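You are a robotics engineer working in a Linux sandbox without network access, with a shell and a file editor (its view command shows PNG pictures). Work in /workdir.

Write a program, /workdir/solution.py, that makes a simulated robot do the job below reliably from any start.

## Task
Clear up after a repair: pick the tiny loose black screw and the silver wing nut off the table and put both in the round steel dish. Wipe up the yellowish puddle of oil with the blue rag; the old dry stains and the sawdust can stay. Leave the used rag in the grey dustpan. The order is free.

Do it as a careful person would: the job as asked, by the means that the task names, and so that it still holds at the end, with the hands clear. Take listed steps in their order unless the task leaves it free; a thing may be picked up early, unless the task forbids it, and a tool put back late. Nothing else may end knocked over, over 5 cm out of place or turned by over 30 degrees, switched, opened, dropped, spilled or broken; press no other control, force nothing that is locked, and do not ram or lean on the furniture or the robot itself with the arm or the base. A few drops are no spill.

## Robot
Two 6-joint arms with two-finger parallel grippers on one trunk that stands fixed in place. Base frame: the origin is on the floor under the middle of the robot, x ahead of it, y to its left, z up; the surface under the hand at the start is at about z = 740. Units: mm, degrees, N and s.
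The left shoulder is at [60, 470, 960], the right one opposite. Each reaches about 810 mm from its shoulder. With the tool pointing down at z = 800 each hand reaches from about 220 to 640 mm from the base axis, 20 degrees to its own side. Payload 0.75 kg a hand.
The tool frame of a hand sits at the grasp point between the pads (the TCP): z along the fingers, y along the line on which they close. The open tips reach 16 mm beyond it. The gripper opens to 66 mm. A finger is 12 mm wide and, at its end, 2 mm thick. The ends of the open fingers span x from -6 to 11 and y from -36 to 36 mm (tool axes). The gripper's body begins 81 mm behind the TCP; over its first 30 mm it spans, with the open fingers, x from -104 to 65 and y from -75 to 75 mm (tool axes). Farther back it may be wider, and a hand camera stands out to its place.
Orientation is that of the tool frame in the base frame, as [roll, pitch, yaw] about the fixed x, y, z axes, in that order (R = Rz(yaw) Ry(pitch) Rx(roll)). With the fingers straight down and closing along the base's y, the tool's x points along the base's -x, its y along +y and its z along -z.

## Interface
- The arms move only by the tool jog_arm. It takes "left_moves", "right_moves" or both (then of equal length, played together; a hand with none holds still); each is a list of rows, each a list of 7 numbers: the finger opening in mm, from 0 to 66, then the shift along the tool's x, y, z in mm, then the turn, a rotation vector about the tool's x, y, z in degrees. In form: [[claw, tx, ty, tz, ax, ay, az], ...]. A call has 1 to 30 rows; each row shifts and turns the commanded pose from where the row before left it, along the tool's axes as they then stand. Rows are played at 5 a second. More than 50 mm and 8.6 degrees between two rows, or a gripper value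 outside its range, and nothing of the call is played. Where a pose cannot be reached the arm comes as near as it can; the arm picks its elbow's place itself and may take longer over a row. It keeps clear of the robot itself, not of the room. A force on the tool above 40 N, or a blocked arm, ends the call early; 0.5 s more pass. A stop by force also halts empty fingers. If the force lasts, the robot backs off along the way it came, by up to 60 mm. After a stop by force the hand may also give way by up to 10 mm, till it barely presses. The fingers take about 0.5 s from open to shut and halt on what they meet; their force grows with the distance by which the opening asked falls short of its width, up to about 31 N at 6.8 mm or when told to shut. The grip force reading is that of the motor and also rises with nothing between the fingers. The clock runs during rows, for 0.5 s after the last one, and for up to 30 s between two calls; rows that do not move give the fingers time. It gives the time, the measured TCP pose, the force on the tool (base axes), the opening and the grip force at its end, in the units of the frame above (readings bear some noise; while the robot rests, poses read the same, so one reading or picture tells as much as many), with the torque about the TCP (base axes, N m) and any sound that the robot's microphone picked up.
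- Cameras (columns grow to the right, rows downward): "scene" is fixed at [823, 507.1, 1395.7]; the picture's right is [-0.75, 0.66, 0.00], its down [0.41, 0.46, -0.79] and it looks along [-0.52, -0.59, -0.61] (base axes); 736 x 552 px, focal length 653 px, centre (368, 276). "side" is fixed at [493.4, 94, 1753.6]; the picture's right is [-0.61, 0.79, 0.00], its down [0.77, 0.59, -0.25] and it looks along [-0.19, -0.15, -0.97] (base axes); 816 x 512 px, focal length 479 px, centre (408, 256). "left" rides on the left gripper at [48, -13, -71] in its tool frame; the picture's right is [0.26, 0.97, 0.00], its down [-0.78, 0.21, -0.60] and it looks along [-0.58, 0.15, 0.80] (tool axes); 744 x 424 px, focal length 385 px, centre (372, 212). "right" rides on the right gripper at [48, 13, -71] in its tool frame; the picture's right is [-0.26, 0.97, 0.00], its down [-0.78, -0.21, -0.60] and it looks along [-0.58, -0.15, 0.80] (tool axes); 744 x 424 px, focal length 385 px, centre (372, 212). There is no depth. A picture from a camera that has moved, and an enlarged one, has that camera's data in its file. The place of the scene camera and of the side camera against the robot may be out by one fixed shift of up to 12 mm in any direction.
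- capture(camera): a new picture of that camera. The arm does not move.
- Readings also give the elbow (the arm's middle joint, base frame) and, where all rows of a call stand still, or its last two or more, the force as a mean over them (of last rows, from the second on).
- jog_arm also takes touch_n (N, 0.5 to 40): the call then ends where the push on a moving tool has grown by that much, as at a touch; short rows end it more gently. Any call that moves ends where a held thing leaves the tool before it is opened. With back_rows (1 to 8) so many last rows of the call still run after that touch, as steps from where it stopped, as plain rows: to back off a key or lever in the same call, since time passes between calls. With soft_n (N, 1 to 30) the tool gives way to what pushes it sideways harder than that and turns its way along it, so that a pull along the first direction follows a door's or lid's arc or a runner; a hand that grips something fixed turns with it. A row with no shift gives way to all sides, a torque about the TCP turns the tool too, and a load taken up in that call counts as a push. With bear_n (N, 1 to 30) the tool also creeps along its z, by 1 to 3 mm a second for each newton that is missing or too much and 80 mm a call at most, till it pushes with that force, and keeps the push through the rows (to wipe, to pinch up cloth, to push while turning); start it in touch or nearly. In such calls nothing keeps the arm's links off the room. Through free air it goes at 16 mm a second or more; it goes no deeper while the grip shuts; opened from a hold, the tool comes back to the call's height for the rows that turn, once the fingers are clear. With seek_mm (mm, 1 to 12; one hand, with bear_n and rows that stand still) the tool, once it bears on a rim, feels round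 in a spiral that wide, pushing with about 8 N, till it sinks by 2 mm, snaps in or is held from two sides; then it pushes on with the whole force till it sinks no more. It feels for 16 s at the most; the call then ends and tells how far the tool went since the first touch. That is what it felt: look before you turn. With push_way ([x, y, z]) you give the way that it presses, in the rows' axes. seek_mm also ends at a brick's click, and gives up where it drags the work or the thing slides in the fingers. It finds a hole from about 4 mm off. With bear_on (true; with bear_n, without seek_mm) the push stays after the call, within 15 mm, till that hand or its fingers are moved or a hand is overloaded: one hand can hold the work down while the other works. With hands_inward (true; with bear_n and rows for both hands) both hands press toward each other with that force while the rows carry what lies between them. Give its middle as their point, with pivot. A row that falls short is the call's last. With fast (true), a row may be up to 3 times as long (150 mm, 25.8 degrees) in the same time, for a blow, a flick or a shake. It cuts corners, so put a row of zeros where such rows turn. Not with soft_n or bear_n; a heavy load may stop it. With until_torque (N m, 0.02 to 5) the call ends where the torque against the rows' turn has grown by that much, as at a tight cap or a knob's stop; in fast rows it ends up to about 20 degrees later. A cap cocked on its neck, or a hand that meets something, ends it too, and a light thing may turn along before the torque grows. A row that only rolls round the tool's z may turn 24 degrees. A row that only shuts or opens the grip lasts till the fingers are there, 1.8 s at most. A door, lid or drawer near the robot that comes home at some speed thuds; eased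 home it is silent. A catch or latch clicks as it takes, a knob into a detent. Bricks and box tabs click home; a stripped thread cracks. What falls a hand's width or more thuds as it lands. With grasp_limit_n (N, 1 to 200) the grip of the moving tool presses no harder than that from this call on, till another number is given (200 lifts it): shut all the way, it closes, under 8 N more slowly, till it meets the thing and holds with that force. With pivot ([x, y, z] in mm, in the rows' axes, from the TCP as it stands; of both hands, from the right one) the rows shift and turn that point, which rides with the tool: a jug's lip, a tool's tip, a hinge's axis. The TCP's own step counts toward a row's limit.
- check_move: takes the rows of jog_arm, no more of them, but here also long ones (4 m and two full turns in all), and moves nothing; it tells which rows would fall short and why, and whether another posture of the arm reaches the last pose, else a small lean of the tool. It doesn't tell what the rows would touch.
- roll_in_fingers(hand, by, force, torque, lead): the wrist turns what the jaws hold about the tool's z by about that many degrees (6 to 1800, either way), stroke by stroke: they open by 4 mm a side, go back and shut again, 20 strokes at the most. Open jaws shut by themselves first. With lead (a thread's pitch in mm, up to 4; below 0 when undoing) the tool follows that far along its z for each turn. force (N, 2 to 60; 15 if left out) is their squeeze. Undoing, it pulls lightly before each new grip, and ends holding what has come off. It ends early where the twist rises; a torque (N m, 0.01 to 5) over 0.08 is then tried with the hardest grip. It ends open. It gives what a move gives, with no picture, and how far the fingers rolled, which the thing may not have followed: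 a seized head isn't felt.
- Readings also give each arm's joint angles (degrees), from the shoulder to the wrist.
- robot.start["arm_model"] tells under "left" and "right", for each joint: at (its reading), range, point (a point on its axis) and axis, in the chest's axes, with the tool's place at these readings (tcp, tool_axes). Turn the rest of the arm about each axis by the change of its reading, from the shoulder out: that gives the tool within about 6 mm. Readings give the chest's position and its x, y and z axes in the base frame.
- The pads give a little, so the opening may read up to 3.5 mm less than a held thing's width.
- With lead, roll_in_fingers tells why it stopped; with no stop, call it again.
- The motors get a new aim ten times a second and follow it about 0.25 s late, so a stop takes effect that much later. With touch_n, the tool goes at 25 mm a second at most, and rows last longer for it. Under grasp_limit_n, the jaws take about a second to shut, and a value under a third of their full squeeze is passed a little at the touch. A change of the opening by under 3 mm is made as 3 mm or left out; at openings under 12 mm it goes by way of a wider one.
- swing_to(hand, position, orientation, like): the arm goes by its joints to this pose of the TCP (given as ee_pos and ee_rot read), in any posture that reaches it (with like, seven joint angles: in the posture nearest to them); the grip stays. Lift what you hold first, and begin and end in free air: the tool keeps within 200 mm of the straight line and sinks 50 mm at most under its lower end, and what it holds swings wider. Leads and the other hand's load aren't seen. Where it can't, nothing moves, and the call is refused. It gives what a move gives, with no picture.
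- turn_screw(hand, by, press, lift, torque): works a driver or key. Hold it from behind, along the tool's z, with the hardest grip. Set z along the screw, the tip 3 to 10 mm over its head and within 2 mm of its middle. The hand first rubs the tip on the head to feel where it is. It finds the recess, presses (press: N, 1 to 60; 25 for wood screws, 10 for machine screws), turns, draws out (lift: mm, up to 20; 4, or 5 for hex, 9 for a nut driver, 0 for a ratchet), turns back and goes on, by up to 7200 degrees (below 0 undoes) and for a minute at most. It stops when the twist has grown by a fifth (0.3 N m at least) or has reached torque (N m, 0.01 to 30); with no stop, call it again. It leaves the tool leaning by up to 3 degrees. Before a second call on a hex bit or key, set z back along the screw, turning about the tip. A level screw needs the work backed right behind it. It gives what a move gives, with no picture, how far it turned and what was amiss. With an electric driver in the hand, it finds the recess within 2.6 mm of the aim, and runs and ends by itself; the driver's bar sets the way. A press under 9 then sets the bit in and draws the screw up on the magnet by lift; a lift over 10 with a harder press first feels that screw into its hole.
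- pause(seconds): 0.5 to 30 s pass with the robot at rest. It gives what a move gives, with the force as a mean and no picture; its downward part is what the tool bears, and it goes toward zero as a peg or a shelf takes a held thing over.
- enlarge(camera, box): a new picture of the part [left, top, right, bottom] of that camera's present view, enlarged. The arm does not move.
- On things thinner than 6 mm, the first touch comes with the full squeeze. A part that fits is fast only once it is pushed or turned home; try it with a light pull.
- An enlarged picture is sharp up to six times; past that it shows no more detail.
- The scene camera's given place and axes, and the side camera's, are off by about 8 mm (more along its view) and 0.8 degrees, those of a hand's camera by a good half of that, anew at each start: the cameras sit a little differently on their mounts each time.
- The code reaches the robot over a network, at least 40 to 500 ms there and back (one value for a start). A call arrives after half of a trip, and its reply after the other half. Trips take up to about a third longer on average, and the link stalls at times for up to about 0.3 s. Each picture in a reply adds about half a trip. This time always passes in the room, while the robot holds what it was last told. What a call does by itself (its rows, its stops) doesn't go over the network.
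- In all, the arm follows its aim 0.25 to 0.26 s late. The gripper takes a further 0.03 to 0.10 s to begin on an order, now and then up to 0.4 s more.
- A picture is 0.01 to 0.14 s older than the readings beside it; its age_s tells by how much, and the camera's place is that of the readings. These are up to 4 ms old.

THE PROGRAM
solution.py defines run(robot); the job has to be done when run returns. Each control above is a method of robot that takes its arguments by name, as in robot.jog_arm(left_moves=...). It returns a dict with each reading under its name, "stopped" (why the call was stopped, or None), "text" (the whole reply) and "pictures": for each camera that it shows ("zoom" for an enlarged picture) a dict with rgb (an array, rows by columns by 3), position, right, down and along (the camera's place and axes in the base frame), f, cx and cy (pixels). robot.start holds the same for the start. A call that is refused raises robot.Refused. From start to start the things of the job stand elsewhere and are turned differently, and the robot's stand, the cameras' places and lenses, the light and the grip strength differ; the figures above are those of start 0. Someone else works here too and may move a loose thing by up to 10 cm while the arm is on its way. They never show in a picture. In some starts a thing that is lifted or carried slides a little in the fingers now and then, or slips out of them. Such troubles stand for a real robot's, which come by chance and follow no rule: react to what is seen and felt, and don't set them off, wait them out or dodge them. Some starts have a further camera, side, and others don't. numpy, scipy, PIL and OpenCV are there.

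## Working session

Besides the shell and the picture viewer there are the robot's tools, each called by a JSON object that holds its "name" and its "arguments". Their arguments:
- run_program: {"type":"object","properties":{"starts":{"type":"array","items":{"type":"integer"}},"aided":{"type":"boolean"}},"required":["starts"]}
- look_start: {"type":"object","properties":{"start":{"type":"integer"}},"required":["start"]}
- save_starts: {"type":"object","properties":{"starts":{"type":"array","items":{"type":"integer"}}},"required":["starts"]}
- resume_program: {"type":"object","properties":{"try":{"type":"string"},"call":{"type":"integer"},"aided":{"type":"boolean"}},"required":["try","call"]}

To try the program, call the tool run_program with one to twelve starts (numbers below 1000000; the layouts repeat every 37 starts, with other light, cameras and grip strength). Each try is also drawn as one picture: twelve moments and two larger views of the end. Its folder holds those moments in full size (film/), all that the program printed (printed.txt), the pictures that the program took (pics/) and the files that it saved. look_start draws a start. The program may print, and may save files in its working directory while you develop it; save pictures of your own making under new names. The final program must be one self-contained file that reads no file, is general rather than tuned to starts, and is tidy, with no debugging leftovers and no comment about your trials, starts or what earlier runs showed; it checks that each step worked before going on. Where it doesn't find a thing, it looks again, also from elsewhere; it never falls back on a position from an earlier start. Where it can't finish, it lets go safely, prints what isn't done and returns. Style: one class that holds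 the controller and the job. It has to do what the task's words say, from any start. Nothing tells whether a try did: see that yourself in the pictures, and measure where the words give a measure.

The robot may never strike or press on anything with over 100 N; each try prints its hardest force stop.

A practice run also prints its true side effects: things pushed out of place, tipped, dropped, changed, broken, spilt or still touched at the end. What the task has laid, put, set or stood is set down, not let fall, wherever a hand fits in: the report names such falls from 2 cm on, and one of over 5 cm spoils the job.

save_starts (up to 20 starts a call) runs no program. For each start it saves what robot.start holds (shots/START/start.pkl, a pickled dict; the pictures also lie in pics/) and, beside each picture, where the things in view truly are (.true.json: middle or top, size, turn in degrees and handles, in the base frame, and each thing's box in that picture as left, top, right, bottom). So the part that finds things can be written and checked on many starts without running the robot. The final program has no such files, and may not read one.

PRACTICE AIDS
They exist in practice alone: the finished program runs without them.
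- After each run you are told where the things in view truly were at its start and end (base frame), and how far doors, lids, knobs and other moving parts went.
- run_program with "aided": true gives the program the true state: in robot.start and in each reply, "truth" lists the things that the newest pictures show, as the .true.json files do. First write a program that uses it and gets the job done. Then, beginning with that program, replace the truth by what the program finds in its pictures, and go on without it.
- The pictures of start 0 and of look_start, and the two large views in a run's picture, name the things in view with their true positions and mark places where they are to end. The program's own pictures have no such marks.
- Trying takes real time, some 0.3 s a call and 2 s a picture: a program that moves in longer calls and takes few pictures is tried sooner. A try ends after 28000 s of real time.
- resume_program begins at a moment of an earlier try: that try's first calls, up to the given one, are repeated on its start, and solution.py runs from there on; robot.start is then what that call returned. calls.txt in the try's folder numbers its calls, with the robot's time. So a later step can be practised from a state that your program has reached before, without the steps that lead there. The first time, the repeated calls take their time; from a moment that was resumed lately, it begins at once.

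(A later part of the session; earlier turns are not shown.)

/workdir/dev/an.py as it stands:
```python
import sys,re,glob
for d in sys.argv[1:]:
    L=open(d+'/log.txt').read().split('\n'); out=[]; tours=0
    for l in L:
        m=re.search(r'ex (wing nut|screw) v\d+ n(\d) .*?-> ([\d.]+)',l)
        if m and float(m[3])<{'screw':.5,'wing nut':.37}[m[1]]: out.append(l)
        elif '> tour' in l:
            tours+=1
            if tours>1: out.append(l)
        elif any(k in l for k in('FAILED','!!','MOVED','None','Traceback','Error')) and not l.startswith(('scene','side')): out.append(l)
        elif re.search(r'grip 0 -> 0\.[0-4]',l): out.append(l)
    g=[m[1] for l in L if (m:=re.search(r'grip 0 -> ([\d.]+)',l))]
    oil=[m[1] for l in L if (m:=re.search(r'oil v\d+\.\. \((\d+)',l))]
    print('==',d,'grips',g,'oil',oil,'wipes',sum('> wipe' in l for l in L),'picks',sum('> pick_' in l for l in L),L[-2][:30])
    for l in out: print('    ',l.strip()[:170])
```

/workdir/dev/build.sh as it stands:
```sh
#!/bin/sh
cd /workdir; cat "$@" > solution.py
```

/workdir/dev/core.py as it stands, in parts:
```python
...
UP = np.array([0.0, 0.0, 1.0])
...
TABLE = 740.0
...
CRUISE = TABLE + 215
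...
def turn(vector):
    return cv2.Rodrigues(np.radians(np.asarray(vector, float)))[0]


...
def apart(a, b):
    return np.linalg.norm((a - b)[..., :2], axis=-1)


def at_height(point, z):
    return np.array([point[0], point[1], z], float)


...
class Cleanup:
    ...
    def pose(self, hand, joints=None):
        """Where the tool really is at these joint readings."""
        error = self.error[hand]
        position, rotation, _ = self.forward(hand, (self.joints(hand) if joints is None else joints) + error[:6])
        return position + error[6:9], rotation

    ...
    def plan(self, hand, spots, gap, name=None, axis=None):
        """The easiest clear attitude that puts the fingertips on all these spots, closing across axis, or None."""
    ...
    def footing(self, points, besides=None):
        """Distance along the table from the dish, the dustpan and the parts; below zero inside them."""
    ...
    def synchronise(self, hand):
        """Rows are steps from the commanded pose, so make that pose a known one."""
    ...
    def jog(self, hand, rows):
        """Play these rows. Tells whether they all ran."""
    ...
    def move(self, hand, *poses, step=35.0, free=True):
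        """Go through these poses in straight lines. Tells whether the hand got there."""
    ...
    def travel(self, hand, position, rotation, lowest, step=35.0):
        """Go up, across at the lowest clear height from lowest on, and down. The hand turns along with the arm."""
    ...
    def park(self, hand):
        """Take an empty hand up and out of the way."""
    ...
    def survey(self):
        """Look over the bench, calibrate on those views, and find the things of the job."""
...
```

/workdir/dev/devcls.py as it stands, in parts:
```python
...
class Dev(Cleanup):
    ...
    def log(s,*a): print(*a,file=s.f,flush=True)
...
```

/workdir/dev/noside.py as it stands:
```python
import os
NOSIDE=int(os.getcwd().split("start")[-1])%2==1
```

{"name": "run_program", "arguments": {"starts": [575865,163986,287270,368821,126181,875508,481316,581704], "aided": true}}

```text
start 575865: the program ran to its end; ended at 293 s after 235 calls; force stops 0; side effects: none; picture: runs/021_start575865/film.png
truly, at the start (base frame, mm): hex socket screw middle [335.0, -289.0, 748.0], turned 53.0 degrees; steel parts dish middle [544.0, -35.0, 761.0], turned 95.0 degrees; wing nut middle [403.0, -157.0, 750.0], turned 5.0 degrees; shop rag middle [597.0, 187.0, 751.0], its own corners [[625.0, 214.0, 741.0], [697.0, 154.0, 741.0], [606.0, 79.0, 765.0], [479.0, 230.0, 741.0]], 54% lying open; dustpan top [330.0, 290.0, 745.0], turned 90.0 degrees; dustpan middle [330.0, 252.0, 772.0], turned 90.0 degrees; lid middle [550.0, 420.0, 899.0], turned -90.0 degrees; paint tin middle [550.0, 420.0, 818.0], turned -90.0 degrees; nine-volt battery middle [650.0, -200.0, 764.0], turned -76.0 degrees; nine-volt battery middle [660.0, -150.0, 764.0], turned -111.0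 degrees
truly, at the end (base frame, mm): hex socket screw middle [525.0, -24.0, 758.0], turned 169.0 degrees; steel parts dish middle [544.0, -35.0, 761.0], turned 96.0 degrees; wing nut middle [581.0, -32.0, 764.0], turned 39.0 degrees; shop rag middle [322.0, 278.0, 759.0], its own corners [[308.0, 320.0, 747.0], [368.0, 289.0, 746.0], [277.0, 283.0, 748.0], [248.0, 272.0, 744.0]], 17% lying open; dustpan top [330.0, 290.0, 745.0], turned 90.0 degrees; lid middle [550.0, 420.0, 899.0], turned -90.0 degrees; dustpan middle [330.0, 252.0, 772.0], turned 90.0 degrees; paint tin middle [550.0, 420.0, 818.0], turned -90.0 degrees
truly, parts that move: multimeter dial turns from -60 (shut) to 60 (open) degrees: -60 at the start, -60 to -60 on the way, -60 at the end; degreaser bottle trigger turns from 0 (shut) to 20 (open) degrees: -0 at the start, -0 to -0 on the way, -0 at the end
Done.

start 163986: the program ran to its end; ended at 870 s after 891 calls; force stops 0; side effects: socket screw on the floor; picture: runs/021_start163986/film.png
truly, at the start (base frame, mm): hex socket screw middle [282.0, -156.0, 748.0], turned -123.0 degrees; steel parts dish middle [507.0, 18.0, 761.0], turned 18.0 degrees; wing nut middle [371.0, -86.0, 750.0], turned 90.0 degrees; shop rag middle [597.0, 237.0, 751.0], its own corners [[625.0, 264.0, 741.0], [697.0, 204.0, 741.0], [606.0, 129.0, 765.0], [479.0, 280.0, 741.0]], 54% lying open; dustpan top [330.0, 340.0, 745.0], turned 90.0 degrees; dustpan middle [330.0, 302.0, 772.0], turned 90.0 degrees; lid middle [550.0, 470.0, 899.0], turned -90.0 degrees; nine-volt battery middle [650.0, -150.0, 764.0], turned -76.0 degrees; nine-volt battery middle [660.0, -100.0, 764.0], turned -111.0 degrees; paint tin middle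 [550.0, 470.0, 818.0], turned -90.0 degrees; multimeter dial middle [636.0, -290.0, 779.0], turned to -60.0 degrees (shut -60.0, open 60.0); multimeter middle [650.0, -290.0, 757.0], turned -90.0 degrees
truly, at the end (base frame, mm): steel parts dish middle [507.0, 18.0, 761.0], turned 18.0 degrees; wing nut middle [496.0, 39.0, 764.0], turned 80.0 degrees; shop rag middle [335.0, 341.0, 757.0], its own corners [[323.0, 351.0, 745.0], [395.0, 395.0, 746.0], [309.0, 274.0, 747.0], [258.0, 327.0, 744.0]], 23% lying open; dustpan top [330.0, 340.0, 745.0], turned 90.0 degrees; lid middle [550.0, 470.0, 899.0], turned -90.0 degrees; dustpan middle [330.0, 302.0, 772.0], turned 90.0 degrees; paint tin middle [550.0, 470.0, 818.0], turned -90.0 degrees
truly, parts that move: multimeter dial turns from -60 (shut) to 60 (open) degrees: -60 at the start, -60 to -60 on the way, -60 at the end; degreaser bottle trigger turns from 0 (shut) to 20 (open) degrees: -0 at the start, -0 to -0 on the way, -0 at the end
Not done: the screw is not in the dish.

start 287270: the program ran to its end; ended at 1103 s after 961 calls; force stops 0; side effects: socket screw on the floor; wing nut was let fall 2 cm into its place; picture: runs/021_start287270/film.png
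truly, at the start (base frame, mm): hex socket screw middle [282.0, -156.0, 748.0], turned -124.0 degrees; steel parts dish middle [507.0, 18.0, 761.0], turned 18.0 degrees; wing nut middle [371.0, -86.0, 750.0], turned 90.0 degrees; shop rag middle [597.0, 237.0, 751.0], its own corners [[625.0, 264.0, 741.0], [697.0, 204.0, 741.0], [606.0, 128.0, 765.0], [480.0, 280.0, 741.0]], 54% lying open; dustpan top [330.0, 340.0, 745.0], turned 90.0 degrees; dustpan middle [330.0, 302.0, 772.0], turned 90.0 degrees; lid middle [550.0, 470.0, 899.0], turned -90.0 degrees
truly, at the end (base frame, mm): steel parts dish middle [507.0, 18.0, 761.0], turned 18.0 degrees; wing nut middle [529.0, 6.0, 764.0], turned 60.0 degrees; shop rag middle [315.0, 341.0, 756.0], its own corners [[293.0, 335.0, 756.0], [359.0, 374.0, 747.0], [281.0, 261.0, 746.0], [270.0, 378.0, 745.0]], 23% lying open; dustpan top [330.0, 340.0, 745.0], turned 90.0 degrees; lid middle [550.0, 470.0, 899.0], turned -90.0 degrees; dustpan middle [330.0, 302.0, 772.0], turned 90.0 degrees; paint tin middle [550.0, 470.0, 818.0], turned -90.0 degrees
truly, parts that move: multimeter dial turns from -60 (shut) to 60 (open) degrees: -60 at the start, -60 to -60 on the way, -60 at the end; degreaser bottle trigger turns from 0 (shut) to 20 (open) degrees: -0 at the start, -0 to -0 on the way, -0 at the end
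Not done: the screw is not in the dish.

start 368821: the program ran to its end; ended at 426 s after 343 calls; force stops 0; side effects: none; picture: runs/021_start368821/film.png
truly, at the start (base frame, mm): hex socket screw middle [304.0, -262.0, 748.0], turned 131.0 degrees; steel parts dish middle [507.0, -26.0, 761.0], turned -177.0 degrees; wing nut middle [396.0, -158.0, 750.0], turned 120.0 degrees; shop rag middle [597.0, 187.0, 751.0], its own corners [[625.0, 214.0, 741.0], [697.0, 154.0, 741.0], [606.0, 78.0, 765.0], [479.0, 230.0, 741.0]], 54% lying open; dustpan top [330.0, 290.0, 745.0], turned 90.0 degrees; dustpan middle [330.0, 252.0, 772.0], turned 90.0 degrees; nine-volt battery middle [650.0, -200.0, 764.0], turned -76.0 degrees; nine-volt battery middle [660.0, -150.0, 764.0], turned -111.0 degrees; multimeter dial middle [636.0, -340.0, 779.0], turned to -60.0 degrees (shut -60.0, open 60.0)
truly, at the end (base frame, mm): hex socket screw middle [510.0, -62.0, 758.0], turned -32.0 degrees; steel parts dish middle [507.0, -26.0, 761.0], turned -177.0 degrees; wing nut middle [549.0, -15.0, 764.0], turned -156.0 degrees; shop rag middle [326.0, 273.0, 758.0], its own corners [[314.0, 286.0, 744.0], [401.0, 268.0, 746.0], [277.0, 211.0, 757.0], [266.0, 321.0, 746.0]], 25% lying open; dustpan top [330.0, 290.0, 745.0], turned 90.0 degrees; lid middle [550.0, 420.0, 899.0], turned -90.0 degrees; dustpan middle [330.0, 252.0, 772.0], turned 90.0 degrees; paint tin middle [550.0, 420.0, 818.0], turned -90.0 degrees
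truly, parts that move: multimeter dial turns from -60 (shut) to 60 (open) degrees: -60 at the start, -60 to -60 on the way, -60 at the end; degreaser bottle trigger turns from 0 (shut) to 20 (open) degrees: -0 at the start, -0 to -0 on the way, -0 at the end
Done.

start 126181: the program ran to its end; ended at 472 s after 368 calls; force stops 0; side effects: hex socket screw was let fall 3 cm into its place; picture: runs/021_start126181/film.png
truly, at the start (base frame, mm): steel parts dish middle [495.0, 39.0, 761.0], turned -4.0 degrees; wing nut middle [576.0, -128.0, 750.0], turned -130.0 degrees; shop rag middle [597.0, 237.0, 751.0], its own corners [[625.0, 264.0, 741.0], [697.0, 204.0, 741.0], [606.0, 128.0, 765.0], [480.0, 280.0, 741.0]], 54% lying open; dustpan top [330.0, 340.0, 745.0], turned 90.0 degrees; dustpan middle [330.0, 302.0, 772.0], turned 90.0 degrees; nine-volt battery middle [650.0, -150.0, 764.0], turned -76.0 degrees; nine-volt battery middle [660.0, -100.0, 764.0], turned -111.0 degrees; multimeter dial middle [636.0, -290.0, 779.0], turned to -60.0 degrees (shut -60.0, open 60.0); lid middle [550.0, 470.0, 899.0], turned -90.0 degrees; multimeter middle [650.0, -290.0, 757.0], turned -90.0 degrees
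truly, at the end (base frame, mm): hex socket screw middle [461.0, 10.0, 758.0], turned 165.0 degrees; steel parts dish middle [495.0, 39.0, 761.0], turned -4.0 degrees; wing nut middle [517.0, 20.0, 764.0], turned -120.0 degrees; shop rag middle [323.0, 340.0, 758.0], its own corners [[289.0, 333.0, 749.0], [398.0, 365.0, 748.0], [307.0, 261.0, 750.0], [281.0, 380.0, 745.0]], 26% lying open; dustpan top [330.0, 340.0, 745.0], turned 90.0 degrees; lid middle [550.0, 470.0, 899.0], turned -90.0 degrees; dustpan middle [330.0, 302.0, 772.0], turned 90.0 degrees; paint tin middle [550.0, 470.0, 818.0], turned -90.0 degrees
truly, parts that move: multimeter dial turns from -60 (shut) to 60 (open) degrees: -60 at the start, -60 to -60 on the way, -60 at the end; degreaser bottle trigger turns from 0 (shut) to 20 (open) degrees: -0 at the start, -0 to -0 on the way, -0 at the end
Done.

start 875508: the program ran to its end; ended at 362 s after 337 calls; force stops 0; side effects: none; picture: runs/021_start875508/film.png
truly, at the start (base frame, mm): hex socket screw middle [229.0, -139.0, 748.0], turned -20.0 degrees; steel parts dish middle [459.0, -109.0, 761.0], turned -87.0 degrees; wing nut middle [352.0, -78.0, 750.0], turned -138.0 degrees; shop rag middle [597.0, 237.0, 751.0], its own corners [[625.0, 264.0, 741.0], [697.0, 204.0, 741.0], [606.0, 128.0, 765.0], [480.0, 280.0, 741.0]], 54% lying open; dustpan top [320.0, 404.0, 745.0], turned -94.0 degrees; lid middle [550.0, 470.0, 899.0], turned -90.0 degrees; dustpan middle [323.0, 442.0, 772.0], turned -94.0 degrees; paint tin middle [550.0, 470.0, 818.0], turned -90.0 degrees; nine-volt battery middle [650.0, -150.0, 764.0], turned -76.0 degrees; nine-volt battery middle [660.0, -100.0, 764.0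], turned -111.0 degrees; multimeter dial middle [636.0, -290.0, 779.0], turned to -60.0 degrees (shut -60.0, open 60.0); multimeter middle [650.0, -290.0, 757.0], turned -90.0 degrees
truly, at the end (base frame, mm): hex socket screw middle [453.0, -41.0, 758.0], turned -59.0 degrees; steel parts dish middle [489.0, -39.0, 761.0], turned -88.0 degrees; wing nut middle [491.0, -77.0, 764.0], turned -95.0 degrees; shop rag middle [329.0, 406.0, 760.0], its own corners [[295.0, 433.0, 744.0], [376.0, 401.0, 744.0], [344.0, 377.0, 745.0], [253.0, 432.0, 744.0]], 22% lying open; dustpan top [320.0, 404.0, 745.0], turned -94.0 degrees; lid middle [550.0, 470.0, 899.0], turned -90.0 degrees; dustpan middle [323.0, 442.0, 772.0], turned -94.0 degrees; paint tin middle [550.0, 470.0, 818.0], turned -90.0 degrees
truly, parts that move: multimeter dial turns from -60 (shut) to 60 (open) degrees: -60 at the start, -60 to -60 on the way, -60 at the end; degreaser bottle trigger turns from 0 (shut) to 20 (open) degrees: -0 at the start, -0 to -0 on the way, -0 at the end
Done.

start 481316: the program ran to its end; ended at 378 s after 350 calls; force stops 0; side effects: wing nut was let fall 3 cm into its place; picture: runs/021_start481316/film.png
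truly, at the start (base frame, mm): steel parts dish middle [483.0, 13.0, 761.0], turned 95.0 degrees; wing nut middle [520.0, -119.0, 750.0], turned -137.0 degrees; shop rag middle [597.0, 237.0, 751.0], its own corners [[625.0, 264.0, 741.0], [697.0, 204.0, 741.0], [606.0, 129.0, 765.0], [479.0, 280.0, 741.0]], 54% lying open; dustpan top [313.0, 375.0, 745.0], turned -80.0 degrees; dustpan middle [306.0, 412.0, 772.0], turned -80.0 degrees; multimeter dial middle [636.0, -290.0, 779.0], turned to -60.0 degrees (shut -60.0, open 60.0); multimeter middle [650.0, -290.0, 757.0], turned -90.0 degrees; lid middle [550.0, 470.0, 899.0], turned -90.0 degrees
truly, at the end (base frame, mm): hex socket screw middle [488.0, 46.0, 758.0], turned 116.0 degrees; steel parts dish middle [486.0, 15.0, 761.0], turned 94.0 degrees; wing nut middle [522.0, 2.0, 764.0], turned -115.0 degrees; shop rag middle [316.0, 367.0, 762.0], its own corners [[278.0, 378.0, 744.0], [348.0, 423.0, 748.0], [322.0, 315.0, 747.0], [262.0, 387.0, 749.0]], 25% lying open; dustpan top [313.0, 375.0, 745.0], turned -80.0 degrees; lid middle [550.0, 470.0, 899.0], turned -90.0 degrees; dustpan middle [306.0, 412.0, 772.0], turned -80.0 degrees; paint tin middle [550.0, 470.0, 818.0], turned -90.0 degrees
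truly, parts that move: multimeter dial turns from -60 (shut) to 60 (open) degrees: -60 at the start, -60 to -60 on the way, -60 at the end; degreaser bottle trigger turns from 0 (shut) to 20 (open) degrees: -0 at the start, -0 to -0 on the way, -0 at the end
Done.

start 581704: the program ran to its end; ended at 395 s after 364 calls; force stops 0; side effects: none; picture: runs/021_start581704/film.png
truly, at the start (base frame, mm): hex socket screw middle [370.0, -259.0, 748.0], turned -24.0 degrees; steel parts dish middle [490.0, 24.0, 761.0], turned 89.0 degrees; wing nut middle [331.0, -119.0, 750.0], turned 38.0 degrees; shop rag middle [597.0, 237.0, 751.0], its own corners [[625.0, 264.0, 741.0], [697.0, 204.0, 741.0], [606.0, 129.0, 765.0], [479.0, 280.0, 741.0]], 54% lying open; dustpan top [330.0, 340.0, 745.0], turned 90.0 degrees; lid middle [550.0, 470.0, 899.0], turned -90.0 degrees; dustpan middle [330.0, 302.0, 772.0], turned 90.0 degrees; paint tin middle [550.0, 470.0, 818.0], turned -90.0 degrees; nine-volt battery middle [650.0, -150.0, 764.0], turned -76.0 degrees; multimeter dial middle [636.0, -290.0, 779.0], turned to -60.0 degrees (shut -60.0, open 60.0); nine-volt battery middle [660.0, -100.0, 764.0], turned -111.0 degrees; degreaser bottle trigger middle [764.0, 487.0, 965.0], turned to -0.0 degrees (shut 0.0, open 20.0); multimeter middle [650.0, -290.0, 757.0], turned -90.0 degrees; degreaser bottle middle [730.0, 500.0, 875.0], turned 160.0 degrees
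truly, at the end (base frame, mm): hex socket screw middle [470.0, 38.0, 758.0], turned -43.0 degrees; steel parts dish middle [490.0, 24.0, 761.0], turned 89.0 degrees; wing nut middle [524.0, 28.0, 764.0], turned 49.0 degrees; shop rag middle [320.0, 340.0, 763.0], its own corners [[321.0, 391.0, 745.0], [368.0, 339.0, 745.0], [303.0, 317.0, 744.0], [261.0, 311.0, 745.0]], 19% lying open; dustpan top [330.0, 340.0, 745.0], turned 90.0 degrees; lid middle [550.0, 470.0, 899.0], turned -90.0 degrees; dustpan middle [330.0, 302.0, 772.0], turned 90.0 degrees; paint tin middle [550.0, 470.0, 818.0], turned -90.0 degrees
truly, parts that move: multimeter dial turns from -60 (shut) to 60 (open) degrees: -60 at the start, -60 to -60 on the way, -60 at the end; degreaser bottle trigger turns from 0 (shut) to 20 (open) degrees: -0 at the start, -0 to -0 on the way, -0 at the end
Done.
```

```bash
cd /workdir && python dev/an.py runs/021_start163986 | head -30; grep -v "^   ex\|^   fit" runs/021_start163986/log.txt | sed -n 1,75p | cut -c1-200
```

```text
== runs/021_start163986 grips ['11.6', '0.0', '2.6'] oil ['950', '0', '0'] wipes 1 picks 3 cpu 86 mem 525
     ex wing nut v44 n1 [494.  37. 754.] -> 0.36 r0 yaw 81 d [2. 5.] err [1. 4.]
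     144.8 right grip 0 -> 0.0/25.7 [ 288.2 -152.6  758.9]
     ex screw v54 n4 [ 285. -157.  740.] -> 0.03 r2 yaw 255 d [-19. -11.] err [-46. 390.]
     ex screw v62 n4 [ 173. -228.  740.] -> 0.21 r2 yaw 285 d [-1. -4.] err [-139.  324.]
     ex screw v66 n4 [ 181. -149.  740.] -> 0.20 r2 yaw 265 d [2. 1.] err [-129.  409.]
     ex screw v70 n4 [179. -75. 740.] -> 0.19 r2 yaw 265 d [4. 6.] err [-128.  488.]
     ex screw v74 n4 [ 183. -100.  740.] -> 0.14 r2 yaw 95 d [1. 8.] err [-128.  465.]
     168.2 > tour []
     ex screw v92 n4 [619. 266. 740.] -> 0.28 r2 yaw 55 d [-10.  -5.] err [297. 818.]
     ex screw v96 n3 [ 651. -141.  740.] -> 0.29 r2 yaw 35 d [3. 4.] err [342. 420.]
     ex screw v99 n4 [ 657. -106.  740.] -> 0.19 r2 yaw 225 d [-4.  5.] err [341. 456.]
     ex screw v103 n4 [664. -91. 740.] -> 0.27 r2 yaw 165 d [ 8. -7.] err [360. 459.]
     214.4 > tour []
     ex screw v117 n4 [179. -16. 740.] -> 0.24 r2 yaw 320 d [3. 5.] err [-130.  546.]
     ex screw v121 n4 [180. 155. 740.] -> 0.22 r1 yaw 0 d [-1. -4.] err [-133.  708.]
     ex screw v125 n3 [ 595. -304.  740.] -> 0.28 r0 yaw 0 d [-2.  3.] err [282. 257.]
     ex screw v128 n4 [602. 190. 740.] -> 0.24 r0 yaw 0 d [ 0. -1.] err [290. 747.]
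     384.1 > tour []
     ex screw v221 n4 [ 658. -106.  740.] -> 0.26 r2 yaw 210 d [ 5. -9.] err [351. 442.]
     ex screw v225 n3 [ 650. -143.  740.] -> 0.29 r2 yaw 35 d [4. 6.] err [342. 421.]
     ex screw v228 n4 [470. -33. 754.] -> 0.21 r2 yaw 150 d [2. 1.] err [160. 525.]
     ex screw v232 n4 [664. -92. 740.] -> 0.28 r2 yaw 170 d [ 8. -7.] err [359. 458.]
     433.5 > tour []
     ex screw v246 n3 [ 594. -300.  740.] -> 0.28 r0 yaw 0 d [-1. -1.] err [282. 256.]
     ex screw v249 n4 [179. -16. 740.] -> 0.23 r2 yaw 320 d [3. 6.] err [-130.  546.]
     ex screw v253 n4 [310. 323. 744.] -> 0.21 r2 yaw 45 d [ 2. -3.] err [ -0. 877.]
     ex screw v257 n4 [180. 155. 740.] -> 0.25 r2 yaw 95 d [-1.  2.] err [-132.  714.]
     478.4 > tour []
     ex screw v283 n4 [ 660. -109.  740.] -> 0.26 r2 yaw 210 d [ 2. -6.] err [351. 442.]
  0.8 > park ['left']
  4.8 > park ['right']
  8.5 > tour []
 20.4 > park ['left']
 36.1 > park ['right']
cal
left [-0.63 -0.38  0.4   2.58 -0.69 -1.6   0.15  7.28  0.74  0.17 -0.07  0.07] [-10.6   -5.67  -3.2 ] [222. 216. 213.]
right [ 0.45  0.18 -0.21 -0.23 -0.32  1.5   0.4  -6.24  3.45 -0.92  0.38  0.02] [-2.02  2.52 -4.88] [181. 179. 176.]
scene [-0.5  -0.36 -0.32  0.24 -8.58 -2.5 ] None [198. 192. 187.]
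side [-0.53 -0.68 -0.05 -8.3   9.42  7.01] None [191. 184. 174.]
   rag v0.. (array([587., 234., 750.]), 24318, 0.0) [597. 237. 751.]
   oil v0.. (950, array([323.,  -1., 740.]))
 80.9 > pick_part ['wing nut']
 88.0 right -> [374. -86. 818.] err [-0.8  1.1  0.5] lean 0 F [2.6, 2.5, 5.3] gap 30.0 
 91.0 right -> [374. -86. 788.] err [-1.8 -0.3  1. ] lean 0 F [2.7, 2.8, 6.4] gap 30.0 
 93.3 right -> [371. -84. 764.] err [-1.1  0.1  0. ] lean 0 F [2.4, 3.9, 5.3] gap 30.0 
 95.3 right touch [371. -84. 756.]: 3.1/5N 2.3/9N xy [0.3 0.5] F [-1.2, -0.5, 9.3] 
 97.3 right grip 0 -> 11.6/33.1 [370.8 -83.6 758.9]
 98.5 right -> [371. -84. 781.] err [-0.8 -0.6 -1. ] lean 0 F [12.0, 14.5, -7.5] gap 11.6 
 98.5 > put_in_dish ['right', 'wing nut']
 98.5 > set_down ['right', 'wing nut']
 99.6 right -> [370. -85. 812.] err [ 0.2 -0.5  0.4] lean 0 F [-0.7, -0.3, -9.0] gap 11.6 
102.1 right -> [493.  30. 812.] err [ 0.3 -0.8 -1.8] lean 30 F [-21.2, -20.3, 3.2] gap 11.6 
106.1 right -> [493.  30. 780.] err [ 0.6 -1.1 -0.7] lean 30 F [0.7, 0.4, 4.6] gap 11.6 
112.8 right touch [493.  30. 770.]: 6.5/5N 6.3/5N 6.3/8N xy [0.9 2.2] F [-20.3, -17.7, 8.0] 
114.8 right grip 24 -> 24.4/0.1 [493.6  32.5 776.6]
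116.2 right -> [494.  32. 807.] err [-1.   0.7 -0.2] lean 30 F [7.6, 8.0, -7.8] gap 24.4 
116.2 > set_down ['right', 'wing nut']
116.2 > park ['right']
128.7 > pick_part ['screw']
135.4 right -> [ 284. -157.  818.] err [-0.5  0.1 -0.5] lean 0 F [2.2, 2.8, 6.3] gap 30.0 
136.6 right -> [ 284. -157.  788.] err [-0.7  0.7 -1. ] lean 0 F [-0.2, 2.6, 4.3] gap 30.0 
138.3 right -> [ 285. -157.  764.] err [ 0.6 -3.2 -1.4] lean 0 F [-1.4, -2.0, 5.8] gap 30.0 
140.5 right -> [ 285. -157.  764.] err [ 0.8  0.5 -0.1] lean 0 F [0.4, 0.3, 4.9] gap 30.0 
142.8 right touch [ 285. -157.  756.]: 5.1/6N 3.3/4N 2.6/11N xy [2.9 3.9] F [7.7, 9.1, 11.1] 
144.8 right grip 0 -> 0.0/25.7 [ 288.2 -152.6  758.9]
144.8 > set_down ['right', 'screw']
146.8 right grip 20 -> 20.1/0.0 [ 288.3 -152.6  759. ]
146.8 > park ['right']
148.3 right -> [ 288. -153.  804.] err [ 0.7  1.3 -1.8] lean 1 F [-0.5, -1.4, -9.0] gap 20.1 
157.0 > find ['screw']
168.2 > tour []
182.8 > park ['left']
199.7 > park ['right']
214.4 > tour []
226.7 > park ['left']
239.9 > park ['right']
262.7 > pick_rag []
269.8 left -> [586. 234. 820.] err [ 0.2 -0.2 -0.1] lean 6 F [5.3, -3.1, 4.9] gap 50.2 
274.6 left -> [586. 234. 783.] err [ 0.3  0.5 -0.5] lean 6 F [4.6, -0.8, 4.5] gap 50.2 
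279.8 left -> [586. 234. 766.] err [-1.8  1.1 -3.7] lean 5 F [-7.1, 4.5, 4.8] gap 50.2 
282.9 left touch [586. 234. 758.]: 3.1/5N 1.7/7N 1.6/8N 1.5/8N xy [ 1.6 -1.8] F [-13.7, 5.9, 8.4] 
288.6 left grip 0 -> 2.6/4.5 [589.9 233.1 760.1]
290.6 > wipe ['left']
309.2 left -> [322.   0. 807.] err [-0.6  0.4 -0.5] lean 9 F [1.9, -4.9, 4.8] gap 2.3 
314.3 left -> [322.   0. 767.] err [-1.1 -0.6 -0.6] lean 9 F [1.3, -3.8, 6.9] gap 2.3 
321.3 left touch [322.   0. 757.]: 6.0/6N 4.6/8N 4.5/9N 4.4/12N xy [ 2.  -2.7] F [3.4, -5.0, 11.5] 
341.9 left -> [330.  47. 755.] err [-0.1 -5.9  6.6] lean 10 F [8.5, -16.1, -2.9] gap 2.3 
   oil v172.. (0, '')
348.2 > put_in_dustpan ['left']
348.2 > set_down ['left', 'rag']
358.0 left -> [334. 342. 824.] err [-0.9 -0.4 -1.1] lean 0 F [2.5, -0.2, 6.9] gap 2.3 
359.8 left -> [334. 342. 784.] err [ 0.2 -0.4 -0.9] lean 0 F [3.9, -0.8, 6.0] gap 2.3 
364.0 left touch [334. 342. 774.]: 3.4/7N 0.8/5N -0.5/7N -2.6/6N xy [-1.  -0.3] F [1.4, -3.2, 6.3] 
366.8 left grip 50 -> 50.5/0.0 [332.8 340.4 771.3]
368.2 left -> [333. 340. 801.] err [ 1.  -0.6 -0.6] lean 0 F [-2.0, 1.3, -9.2] gap 50.5 
368.2 > set_down ['left', 'rag']
368.2 > park ['left']
376.8 > find ['rag']
   rag v191.. (array([338., 344., 750.]), 10125, 1.0) [335. 341. 757.]
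   oil v195.. (0, '')
381.0 > review []
384.1 > find ['wing nut']
384.1 > find ['screw']
384.1 > tour []
```

```bash
cd /workdir && grep -n "SLIP" runs/021*/log.txt; sed -n 10,100p runs/021_start287270/log.txt | cut -c1-190
```

```text
runs/021_start126181/log.txt:30:   !! SLIP wing nut [517.  18. 789.] 0.0
runs/021_start126181/log.txt:51:   !! SLIP screw [480.  48. 797.] 0.0
runs/021_start126181/log.txt:72:   !! SLIP rag [265. 103. 998.] 0.0
runs/021_start287270/log.txt:41:   !! SLIP wing nut [525.  -6. 814.] 0.0
runs/021_start287270/log.txt:94:   !! SLIP rag [ 316.   62. 1002.] 0.0
runs/021_start368821/log.txt:25:   !! SLIP wing nut [ 397. -160.  774.] 0.0
runs/021_start368821/log.txt:64:   !! SLIP screw [ 330. -245.  813.] 0.0
runs/021_start368821/log.txt:102:   !! SLIP rag [325. -46. 786.] 2.3
runs/021_start481316/log.txt:33:   !! SLIP wing nut [512. -13. 813.] 0.0
runs/021_start481316/log.txt:48:   !! SLIP screw [ 222. -232.  768.] 7.0
runs/021_start481316/log.txt:68:   !! SLIP rag [320.  -3. 943.] 0.0
runs/021_start581704/log.txt:31:   !! SLIP wing nut [519.  18. 792.] 0.0
runs/021_start581704/log.txt:46:   !! SLIP screw [ 371. -261.  774.] 0.0
runs/021_start581704/log.txt:80:   !! SLIP rag [583. 224. 912.] 0.0
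runs/021_start875508/log.txt:38:   !! SLIP wing nut [489. -74. 797.] 0.0
runs/021_start875508/log.txt:53:   !! SLIP screw [ 232. -142.  773.] 0.0
runs/021_start875508/log.txt:87:   !! SLIP rag [577. 233. 954.] 0.0
side [ -0.28  -0.64  -0.31 -20.03  -0.64  -6.71] None [163. 164. 157.]
   fit dish v0.. n14 -> [513.  17. 740.] yaw 0 rest 0 score 0.65 next [0.24, 0.22, 0.24] | err [ 6. -1.]
   fit dustpan v0.. n14 -> [334. 342. 740.] yaw 90 rest 0 score 0.47 next [0.23, 0.2] | err [4. 2.]
   fit wing nut v0.. n14 -> [375. -87. 740.] yaw 90 rest 0 score 0.48 next [0.31, 0.31, 0.22] | err [ 4. -1.]
   ex wing nut v14 n4 [375. -87. 740.] -> 0.41 r0 yaw 90 d [1. 1.] err [ 5. -0.]
   fit screw v0.. n14 -> [ 286. -156.  740.] yaw 0 rest 0 score 0.53 next [0.31, 0.29, 0.27] | err [ 4. -0.]
   ex screw v18 n4 [ 286. -156.  740.] -> 0.58 r0 yaw 0 d [0. 0.] err [ 4. -0.]
   rag v0.. (array([587., 233., 750.]), 24021, 0.0) [597. 237. 751.]
   oil v0.. (940, array([325.,  -2., 740.]))
 88.7 > pick_part ['wing nut']
 97.1 right -> [376. -86. 818.] err [-0.8 -1.1 -4. ] lean 1 F [1.6, 2.9, 4.9] gap 30.0 
100.9 right -> [376. -86. 788.] err [-1.2 -0.9 -2.1] lean 0 F [2.8, 3.5, 5.7] gap 30.0 
   ex wing nut v28 n1 [376. -86. 740.] -> 0.10 r0 yaw 105 d [-4.  4.] err [-41.  90.]
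   !! doubt wing nut [376. -86. 740.] [ 413. -172.  750.]
100.9 > set_down ['right', 'wing nut']
100.9 > park ['right']
113.3 > find ['wing nut']
   ex wing nut v33 n4 [376. -86. 740.] -> 0.05 r1 yaw 111 d [-21.  25.] err [-58. 111.]
   fit wing nut v37.. n4 -> [ 417. -172.  740.] yaw 78 rest 0 score 0.47 next [0.23, 0.2, 0.18] | err [ 4. -0.]
   ex wing nut v41 n4 [ 417. -172.  740.] -> 0.43 r0 yaw 81 d [0. 0.] err [ 4. -0.]
123.7 > pick_part ['wing nut']
131.4 right -> [ 417. -172.  818.] err [ 0.3 -1.2 -2.4] lean 0 F [-0.2, 1.0, 5.5] gap 30.0 
134.9 right -> [ 417. -172.  788.] err [-1.2  0.5  0.9] lean 0 F [1.7, 0.9, 3.5] gap 30.0 
   ex wing nut v51 n1 [ 417. -172.  740.] -> 0.46 r0 yaw 78 d [-2.  2.] err [2. 2.]
138.0 right -> [ 415. -170.  764.] err [-0.6  1.5 -1.2] lean 0 F [1.3, 1.1, 5.3] gap 30.0 
141.8 right touch [ 415. -170.  756.]: 4.3/4N 2.5/7N 2.5/11N xy [0.  1.6] F [-0.2, 2.2, 11.0] 
144.1 right grip 0 -> 11.3/33.2 [ 415.9 -167.6  759.9]
145.4 right -> [ 415. -170.  781.] err [ 0.3 -1.   0. ] lean 0 F [9.2, 9.0, -8.2] gap 11.3 
145.4 > put_in_dish ['right', 'wing nut']
145.4 > set_down ['right', 'wing nut']
146.7 right -> [ 416. -171.  812.] err [2.5 1.6 2.1] lean 0 F [-1.4, -0.1, -8.1] gap 11.3 
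   !! SLIP wing nut [525.  -6. 814.] 0.0
153.9 right -> [537.  14. 812.] err [-12.8 -20.6   1.9] lean 27 F [-5.3, -4.3, -1.5] gap 0.0 FAILED
153.9 > set_down ['right', 'wing nut']
153.9 > set_down ['right', 'wing nut']
156.1 right grip 24 -> 24.2/0.1 [524.5  -6.  814.1]
156.1 > park ['right']
167.2 > find ['wing nut']
   ex wing nut v59 n4 [524.  -6. 754.] -> 0.53 r0 yaw 60 d [10. 12.] err [ 5. -0.]
167.2 > pick_part ['screw']
176.4 right -> [ 286. -156.  818.] err [ 0.4 -0.7 -0.3] lean 0 F [2.3, 2.9, 5.7] gap 29.6 
177.7 right -> [ 286. -156.  788.] err [ 0.3 -0.2  0.1] lean 0 F [2.1, 3.0, 5.7] gap 29.6 
   ex screw v63 n1 [ 286. -156.  740.] -> 0.65 r0 yaw 0 d [-1.  1.] err [4. 0.]
179.8 right -> [ 286. -156.  764.] err [-1.5 -0.8 -0.9] lean 1 F [0.3, -1.5, 4.5] gap 29.6 
182.6 right touch [ 286. -156.  756.]: 3.4/6N 3.6/6N 2.4/11N xy [1.7 4. ] F [6.6, 8.2, 11.3] 
184.8 right grip 0 -> 0.0/25.6 [ 288.1 -151.   758.7]
184.8 > set_down ['right', 'screw']
187.0 right grip 20 -> 19.9/0.0 [ 288.2 -150.8  758.8]
187.0 > park ['right']
188.5 right -> [ 288. -151.  804.] err [ 2.2  2.9 -0.5] lean 0 F [-1.7, -1.6, -10.0] gap 19.9 
197.7 > find ['screw']
   ex screw v68 n4 [ 286. -156.  740.] -> 0.03 r2 yaw 75 d [-14.   5.] err [-58. -20.]
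   fit screw v72.. n4 -> [ 176. -224.  740.] yaw 280 rest 2 score 0.26 next [0.26, 0.21] | err [-154.  -94.]
   ex screw v76 n4 [ 176. -224.  740.] -> 0.22 r2 yaw 285 d [-2. -3.] err [-156.  -97.]
   ex screw v80 n4 [ 176. -224.  740.] -> 0.21 r2 yaw 285 d [-2. -2.] err [-156.  -96.]
   ex screw v84 n4 [191. -81. 740.] -> 0.20 r2 yaw 285 d [0. 0.] err [-139.   49.]
   ex screw v88 n4 [183. -41. 740.] -> 0.18 r2 yaw 100 d [ 1. -6.] err [-146.   83.]
212.9 > tour []
231.2 > park ['left']
250.3 > park ['right']
   fit screw v92.. n14 -> [664. -92. 740.] yaw 60 rest 2 score 0.30 next [0.33, 0.28, 0.29] | err [334.  38.]
   ex screw v106 n3 [664. -92. 740.] -> 0.28 r2 yaw 160 d [ 7. -9.] err [341.  30.]
   ex screw v109 n3 [ 652. -143.  740.] -> 0.28 r2 yaw 35 d [6. 6.] err [327.  -6.]
   ex screw v112 n3 [ 658. -106.  740.] -> 0.27 r2 yaw 210 d [ 7. -9.] err [335.  14.]
   ex screw v115 n3 [ 653. -160.  740.] -> 0.22 r2 yaw 200 d [ 4. -3.] err [327. -34.]
266.4 > tour []
279.6 > park ['left']
294.2 > park ['right']
   fit screw v118.. n10 -> [ 607. -291.  740.] yaw 0 rest 0 score 0.36 next [0.27, 0.33, 0.28] | err [ 277. -161.]
   ex screw v128 n3 [ 607. -291.  740.] -> 0.15 r2 yaw 5 d [ -7. -10.] err [ 270. -171.]
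   ex screw v131 n3 [ 593. -303.  740.] -> 0.29 r1 yaw 0 d [ 0. -1.] err [ 263. -173.]
   ex screw v134 n4 [183. 152. 740.] -> 0.25 r2 yaw 265 d [2. 1.] err [-145.  284.]
   ex screw v138 n4 [484. -45. 740.] -> 0.21 r2 yaw 175 d [-8.  1.] err [146.  86.]
316.5 > pick_rag []
324.6 left -> [586. 234. 820.] err [-0.8 -1.1 -2.6] lean 6 F [6.3, -2.1, 5.9] gap 49.9 
329.8 left -> [586. 234. 783.] err [ 0.2  1.5 -1.8] lean 6 F [5.3, -2.7, 5.5] gap 49.9 
336.7 left -> [586. 234. 766.] err [-0.   0.8 -2.1] lean 6 F [5.5, -1.7, 5.5] gap 49.9 
340.5 left touch [586. 234. 758.]: 2.0/4N 1.8/5N 1.7/8N 1.6/7N xy [ 2.4 -1.6] F [-6.5, 2.8, 7.4] 
342.9 left grip 0 -> 2.0/32.6 [589.8 232.6 760.1]
345.0 > wipe ['left']
367.3 left -> [324.  -0. 807.] err [-0.   0.8 -2.2] lean 9 F [2.4, -4.3, 5.4] gap 2.0 
374.1 left -> [324.  -0. 767.] err [-0.4  2.3 -1.5] lean 9 F [-0.1, 1.6, 6.2] gap 2.0 
382.3 left touch [324.  -0. 757.]: 7.3/7N 5.8/7N 5.3/11N xy [ 1.7 -2.6] F [3.8, -7.4, 10.7] 
402.3 left -> [332.  45. 757.] err [-1.2 -1.3  3.6] lean 9 F [10.2, -16.7, -6.6] gap 2.0 
   !! SLIP rag [ 316.   62. 1002.] 0.0
409.8 left -> [ 241.  148. 1000.] err [ 74.8 -85.2   2. ] lean 10 F [-5.2, 8.6, -7.7] gap 0.0 FAILED
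409.8 > set_down ['left', 'rag']
409.8 > set_down ['left', 'rag']
411.3 left grip 50 -> 49.9/0.1 [ 315.8   62.9 1002.3]
411.3 > park ['left']
418.8 > find ['rag']
```

```bash
cd /workdir && cat > dev/tstat.py <<'EOF'
import re,glob,sys,numpy as np
rows=[]
for f in sorted(glob.glob('runs/*/log.txt')):
    if int(f[5:8])<int(sys.argv[1]): continue
    L=open(f).read().split('\n'); cur=None
    for i,l in enumerate(L):
        m=re.search(r"> pick_part \['(.*)'\]",l)
        if m: cur=m[1]
        if '> pick_rag' in l: cur=None
        m=re.search(r'(left|right) touch \[([^\]]*)\]: (.*) xy \[([^\]]*)\] F \[([^\]]*)\]',l)
        if m and cur and 'grip 0' in L[i+1]:
            p=np.array(m[2].split(),float); e=np.array(m[4].split(),float); sh=np.array([60,470 if m[1]=='left' else -470]); u=p[:2]-sh; r=np.linalg.norm(u); u/=r
            pm=[re.search(r'err \[([^\]]*)\] lean (\d+)',x) for x in L[i-3:i]]; pm=[x for x in pm if x][-1]; e0=np.array(pm[1].split(),float)[:2]
            rows.append((r,cur,f[5:-8],e0@u,e@u,u[0]*e[1]-u[1]*e[0],pm[2],re.search(r'-> ([\d.]+)',L[i+1])[1],m[3]))
for r in sorted(rows): 
    if abs(r[4])>float(sys.argv[2]) or float(r[7])<3: print('r %.0f %-8s %-16s before %5.1f after %5.1f tang %5.1f lean %s gap %s  %s'%r)
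print(len(rows),np.percentile([r[4] for r in rows],[0,5,25,50,75,95,100]).round(1))
EOF
python dev/tstat.py 14 2.0; grep -n "" runs/021_start163986/calls.txt | sed -n 95,125p | cut -c1-150
```

```text
r 277 screw    016_start0       before  -0.3 after   2.6 tang   0.2 lean 0 gap 5.4  5.1/6N 3.0/6N 2.6/16N
r 289 screw    021_start481316  before  -1.9 after   3.4 tang  -0.9 lean 21 gap 7.0  4.6/5N 3.2/11N
r 295 screw    018_start310363  before  -0.8 after   2.1 tang  -0.2 lean 3 gap 6.4  3.8/7N 1.6/6N 1.5/16N
r 298 screw    019_start104020  before  -0.6 after   3.3 tang  -0.3 lean 0 gap 5.6  4.5/9N 4.5/18N
r 321 screw    021_start126181  before  -0.2 after   2.1 tang  -0.4 lean 0 gap 5.5  4.3/6N 2.9/6N 2.5/13N
r 328 screw    021_start368821  before  -0.6 after   2.6 tang   0.8 lean 0 gap 6.0  3.7/6N 3.4/10N
r 328 screw    020_start449652  before   0.7 after  -2.1 tang   0.4 lean 0 gap 5.5  2.7/10N
r 329 screw    016_start28      before  -1.4 after   2.7 tang   1.2 lean 0 gap 5.8  4.3/5N 2.9/11N
r 360 screw    021_start581704  before  -1.9 after   4.4 tang   1.0 lean 0 gap 3.4  4.3/6N 3.5/4N 3.0/14N
r 371 screw    021_start875508  before  -1.6 after   2.3 tang   0.6 lean 12 gap 7.3  4.6/5N 3.5/7N 1.3/12N
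r 376 screw    021_start581704  before  -1.5 after   4.2 tang   0.2 lean 0 gap 5.5  3.3/4N 3.5/4N 3.0/11N
r 385 screw    021_start163986  before   0.9 after   4.9 tang  -0.1 lean 0 gap 0.0  5.1/6N 3.3/4N 2.6/11N
r 387 screw    021_start287270  before  -1.5 after   4.2 tang   1.0 lean 1 gap 0.0  3.4/6N 3.6/6N 2.4/11N
r 393 screw    018_start601778  before  -0.8 after   3.3 tang   0.7 lean 0 gap 5.8  3.6/6N 2.7/5N 2.5/15N
r 424 screw    018_start661     before  -1.3 after   3.2 tang   0.2 lean 0 gap 5.6  3.8/5N 2.5/8N 2.6/5N 2.4/15N
r 445 wing nut 020_start159238  before  -0.6 after   2.1 tang   0.1 lean 0 gap 11.5  3.1/5N 2.4/8N 2.3/8N 2.3/15N
r 459 wing nut 021_start368821  before   1.6 after   3.0 tang   1.3 lean 0 gap 11.2  4.3/5N 2.9/7N 3.2/8N 3.2/13N
r 461 wing nut 018_start927114  before  -0.7 after   2.2 tang   0.7 lean 0 gap 11.8  5.2/4N 1.9/10N
r 488 screw    018_start77595   before   0.3 after   2.4 tang   0.4 lean 0 gap 5.4  3.5/5N 3.0/5N 1.6/8N
r 492 wing nut 020_start719637  before  -0.3 after   2.5 tang  -2.9 lean 0 gap 11.7  4.0/4N 4.0/11N
r 517 screw    020_start733334  before  -0.6 after   2.6 tang  -2.0 lean 0 gap 7.2  5.7/3N 2.2/6N 2.2/8N 2.1/11N
r 518 screw    019_start893420  before   0.4 after   4.1 tang  -0.2 lean 0 gap 5.4  3.1/5N 2.8/3N 2.3/7N 2.3/8N 2.3/10N
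r 518 wing nut 016_start16      before  -0.9 after   2.0 tang   0.3 lean 0 gap 11.6  4.2/5N 2.5/6N 1.1/8N 1.0/8N 0.9/15N
r 519 screw    016_start18      before  -1.0 after   3.9 tang  -0.5 lean 0 gap 5.4  4.3/4N 2.4/5N 1.8/7N 1.8/4N 1.7/11N
r 562 wing nut 016_start0       before  -0.9 after   2.8 tang  -0.3 lean 3 gap 11.6  3.9/5N 2.0/5N 1.9/7N 1.9/6N 1.8/11N
r 564 wing nut 019_start374720  before   0.2 after   0.8 tang   0.0 lean 3 gap 0.0  4.2/3N 2.2/6N 2.1/8N 2.1/11N
r 579 wing nut 016_start20      before  -1.2 after   2.1 tang   0.1 lean 6 gap 11.7  4.8/3N 3.6/3N 3.4/7N 3.4/7N 3.4/13N
r 589 wing nut 020_start289622  before   2.1 after   2.8 tang   0.1 lean 4 gap 1.8  5.3/4N 3.3/4N 2.0/7N 2.1/10N
r 605 wing nut 015_start4       before  -3.5 after   2.2 tang   1.3 lean 17 gap 11.4  5.0/4N 3.2/5N 3.2/11N
r 612 wing nut 016_start33      before  -0.5 after   4.3 tang   0.5 lean 12 gap 11.8  6.1/4N 7.0/3N 2.9/7N 4.4/5N 3.2/8N
r 613 wing nut 017_start328     before  -1.8 after   2.8 tang   0.4 lean 18 gap 11.6  5.1/3N 3.0/6N 3.1/6N 2.9/10N
r 614 wing nut 016_start32      before  -1.8 after   2.0 tang   1.5 lean 18 gap 11.4  4.1/5N 3.6/6N 3.6/11N
r 614 wing nut 017_start217     before   1.7 after   2.4 tang  -0.1 lean 18 gap 11.5  6.1/4N 3.6/4N 2.8/6N 2.8/8N 2.9/10N
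r 635 wing nut 016_start1       before  -2.4 after   2.2 tang  -0.6 lean 20 gap 11.3  5.7/6N 3.1/7N 3.0/5N 3.3/10N
129 [-2.1 -1.2  0.2  1.   1.9  3.7  4.9]
95:95 117.7 s jog_arm
96:96 119.0 s jog_arm
97:97 123.2 s jog_arm
98:98 124.0 s swing_to
99:99 125.7 s jog_arm
100:100 128.7 s jog_arm
101:101 128.8 s enlarge
102:102 129.1 s enlarge
103:103 129.2 s enlarge
104:104 129.3 s enlarge
105:105 132.8 s jog_arm
106:106 134.0 s jog_arm
107:107 135.4 s jog_arm
108:108 136.6 s jog_arm
109:109 136.6 s enlarge
110:110 138.3 s jog_arm
111:111 140.5 s jog_arm
112:112 141.3 s jog_arm
113:113 142.1 s jog_arm
114:114 142.8 s jog_arm
115:115 143.7 s swing_to
116:116 144.8 s jog_arm
117:117 146.8 s jog_arm
118:118 148.3 s jog_arm
119:119 149.8 s jog_arm
120:120 153.2 s jog_arm
121:121 153.9 s swing_to
122:122 157.0 s jog_arm
123:123 157.1 s enlarge
124:124 157.2 s enlarge
125:125 157.4 s enlarge
```

```bash
cd /workdir && cat > dev/exp_touch.py <<'EOF'
def job(c):
    c.survey(); hand='right'; c.busy=hand; sh=c.chain[hand].shoulder; c.gap[hand]=30.
    for r in (290,340,385,440,520,600):
        pts=np.array([at_height(sh+r*turn([0,0,a])[:,0],TABLE) for a in range(20,62,2)])
        pts=pts[(pts[:,0]>225)&(pts[:,0]<520)]
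        free=np.minimum(c.footing(pts),apart(pts[:,None],c.oil).min(1)); spot=pts[free.argmax()]
        if free.max()<35: continue
        g=c.plan(hand,spot,30)
        if not g: continue
        u=at_height(spot-sh,0); u/=np.linalg.norm(u)
        c.travel(hand,g.position+110*UP,g.rotation,CRUISE); c.move(hand,(g.position+62*UP,g.rotation),step=14)
        for rep in range(2):
          for var in range(3):
            c.quiet=[]
            c.move(hand,(g.position+[np.random.randn()*1.5,np.random.randn()*1.5,32],g.rotation),step=14)
            c.move(hand,*[(g.position+h*UP,g.rotation) for h in (36,8)],step=8)
            out=[]
            def rec():
                e=c.pose(hand)[0]-g.position; F=np.array(c.state[hand+'_contact_force']); out.append('%.1f,%.1f(%.0f,%.0f)'%(e[2],e@u,F[2],F@u)+''.join('-0+'[int(np.round(w))+1] for w in c.way[hand][[1,2,4]]))
            rec(); ff=np.clip(c.state[hand+'_contact_force'][2],4,7)
            last=8
            for h in np.arange(4,-5,-2):
                if var==0: c.move(hand,(g.position+h*UP,g.rotation),free=False)
                else:
                    p,R=c.command[hand]; d=(h-last)*UP; last=h
                    c.jog(hand,[[30,*(d@R),0,0,0]]); c.command[hand]=p+d,R
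                rec()
                if c.state[hand+'_contact_force'][2]>ff+3.5: break
            if var==2:
                c.jog(hand,[[30,0,0,0,0,0,0]]*3); rec()
            c.synchronise(hand); rec(); c.quiet=None
            c.log('EXP r',r,'var',var,' '.join(out))
        c.move(hand,(g.position+62*UP,g.rotation),step=14)
    c.park(hand)
EOF
dev/build.sh dev/core.py dev/devcls.py dev/noside.py dev/exp_touch.py
```

```text
(no output)
```

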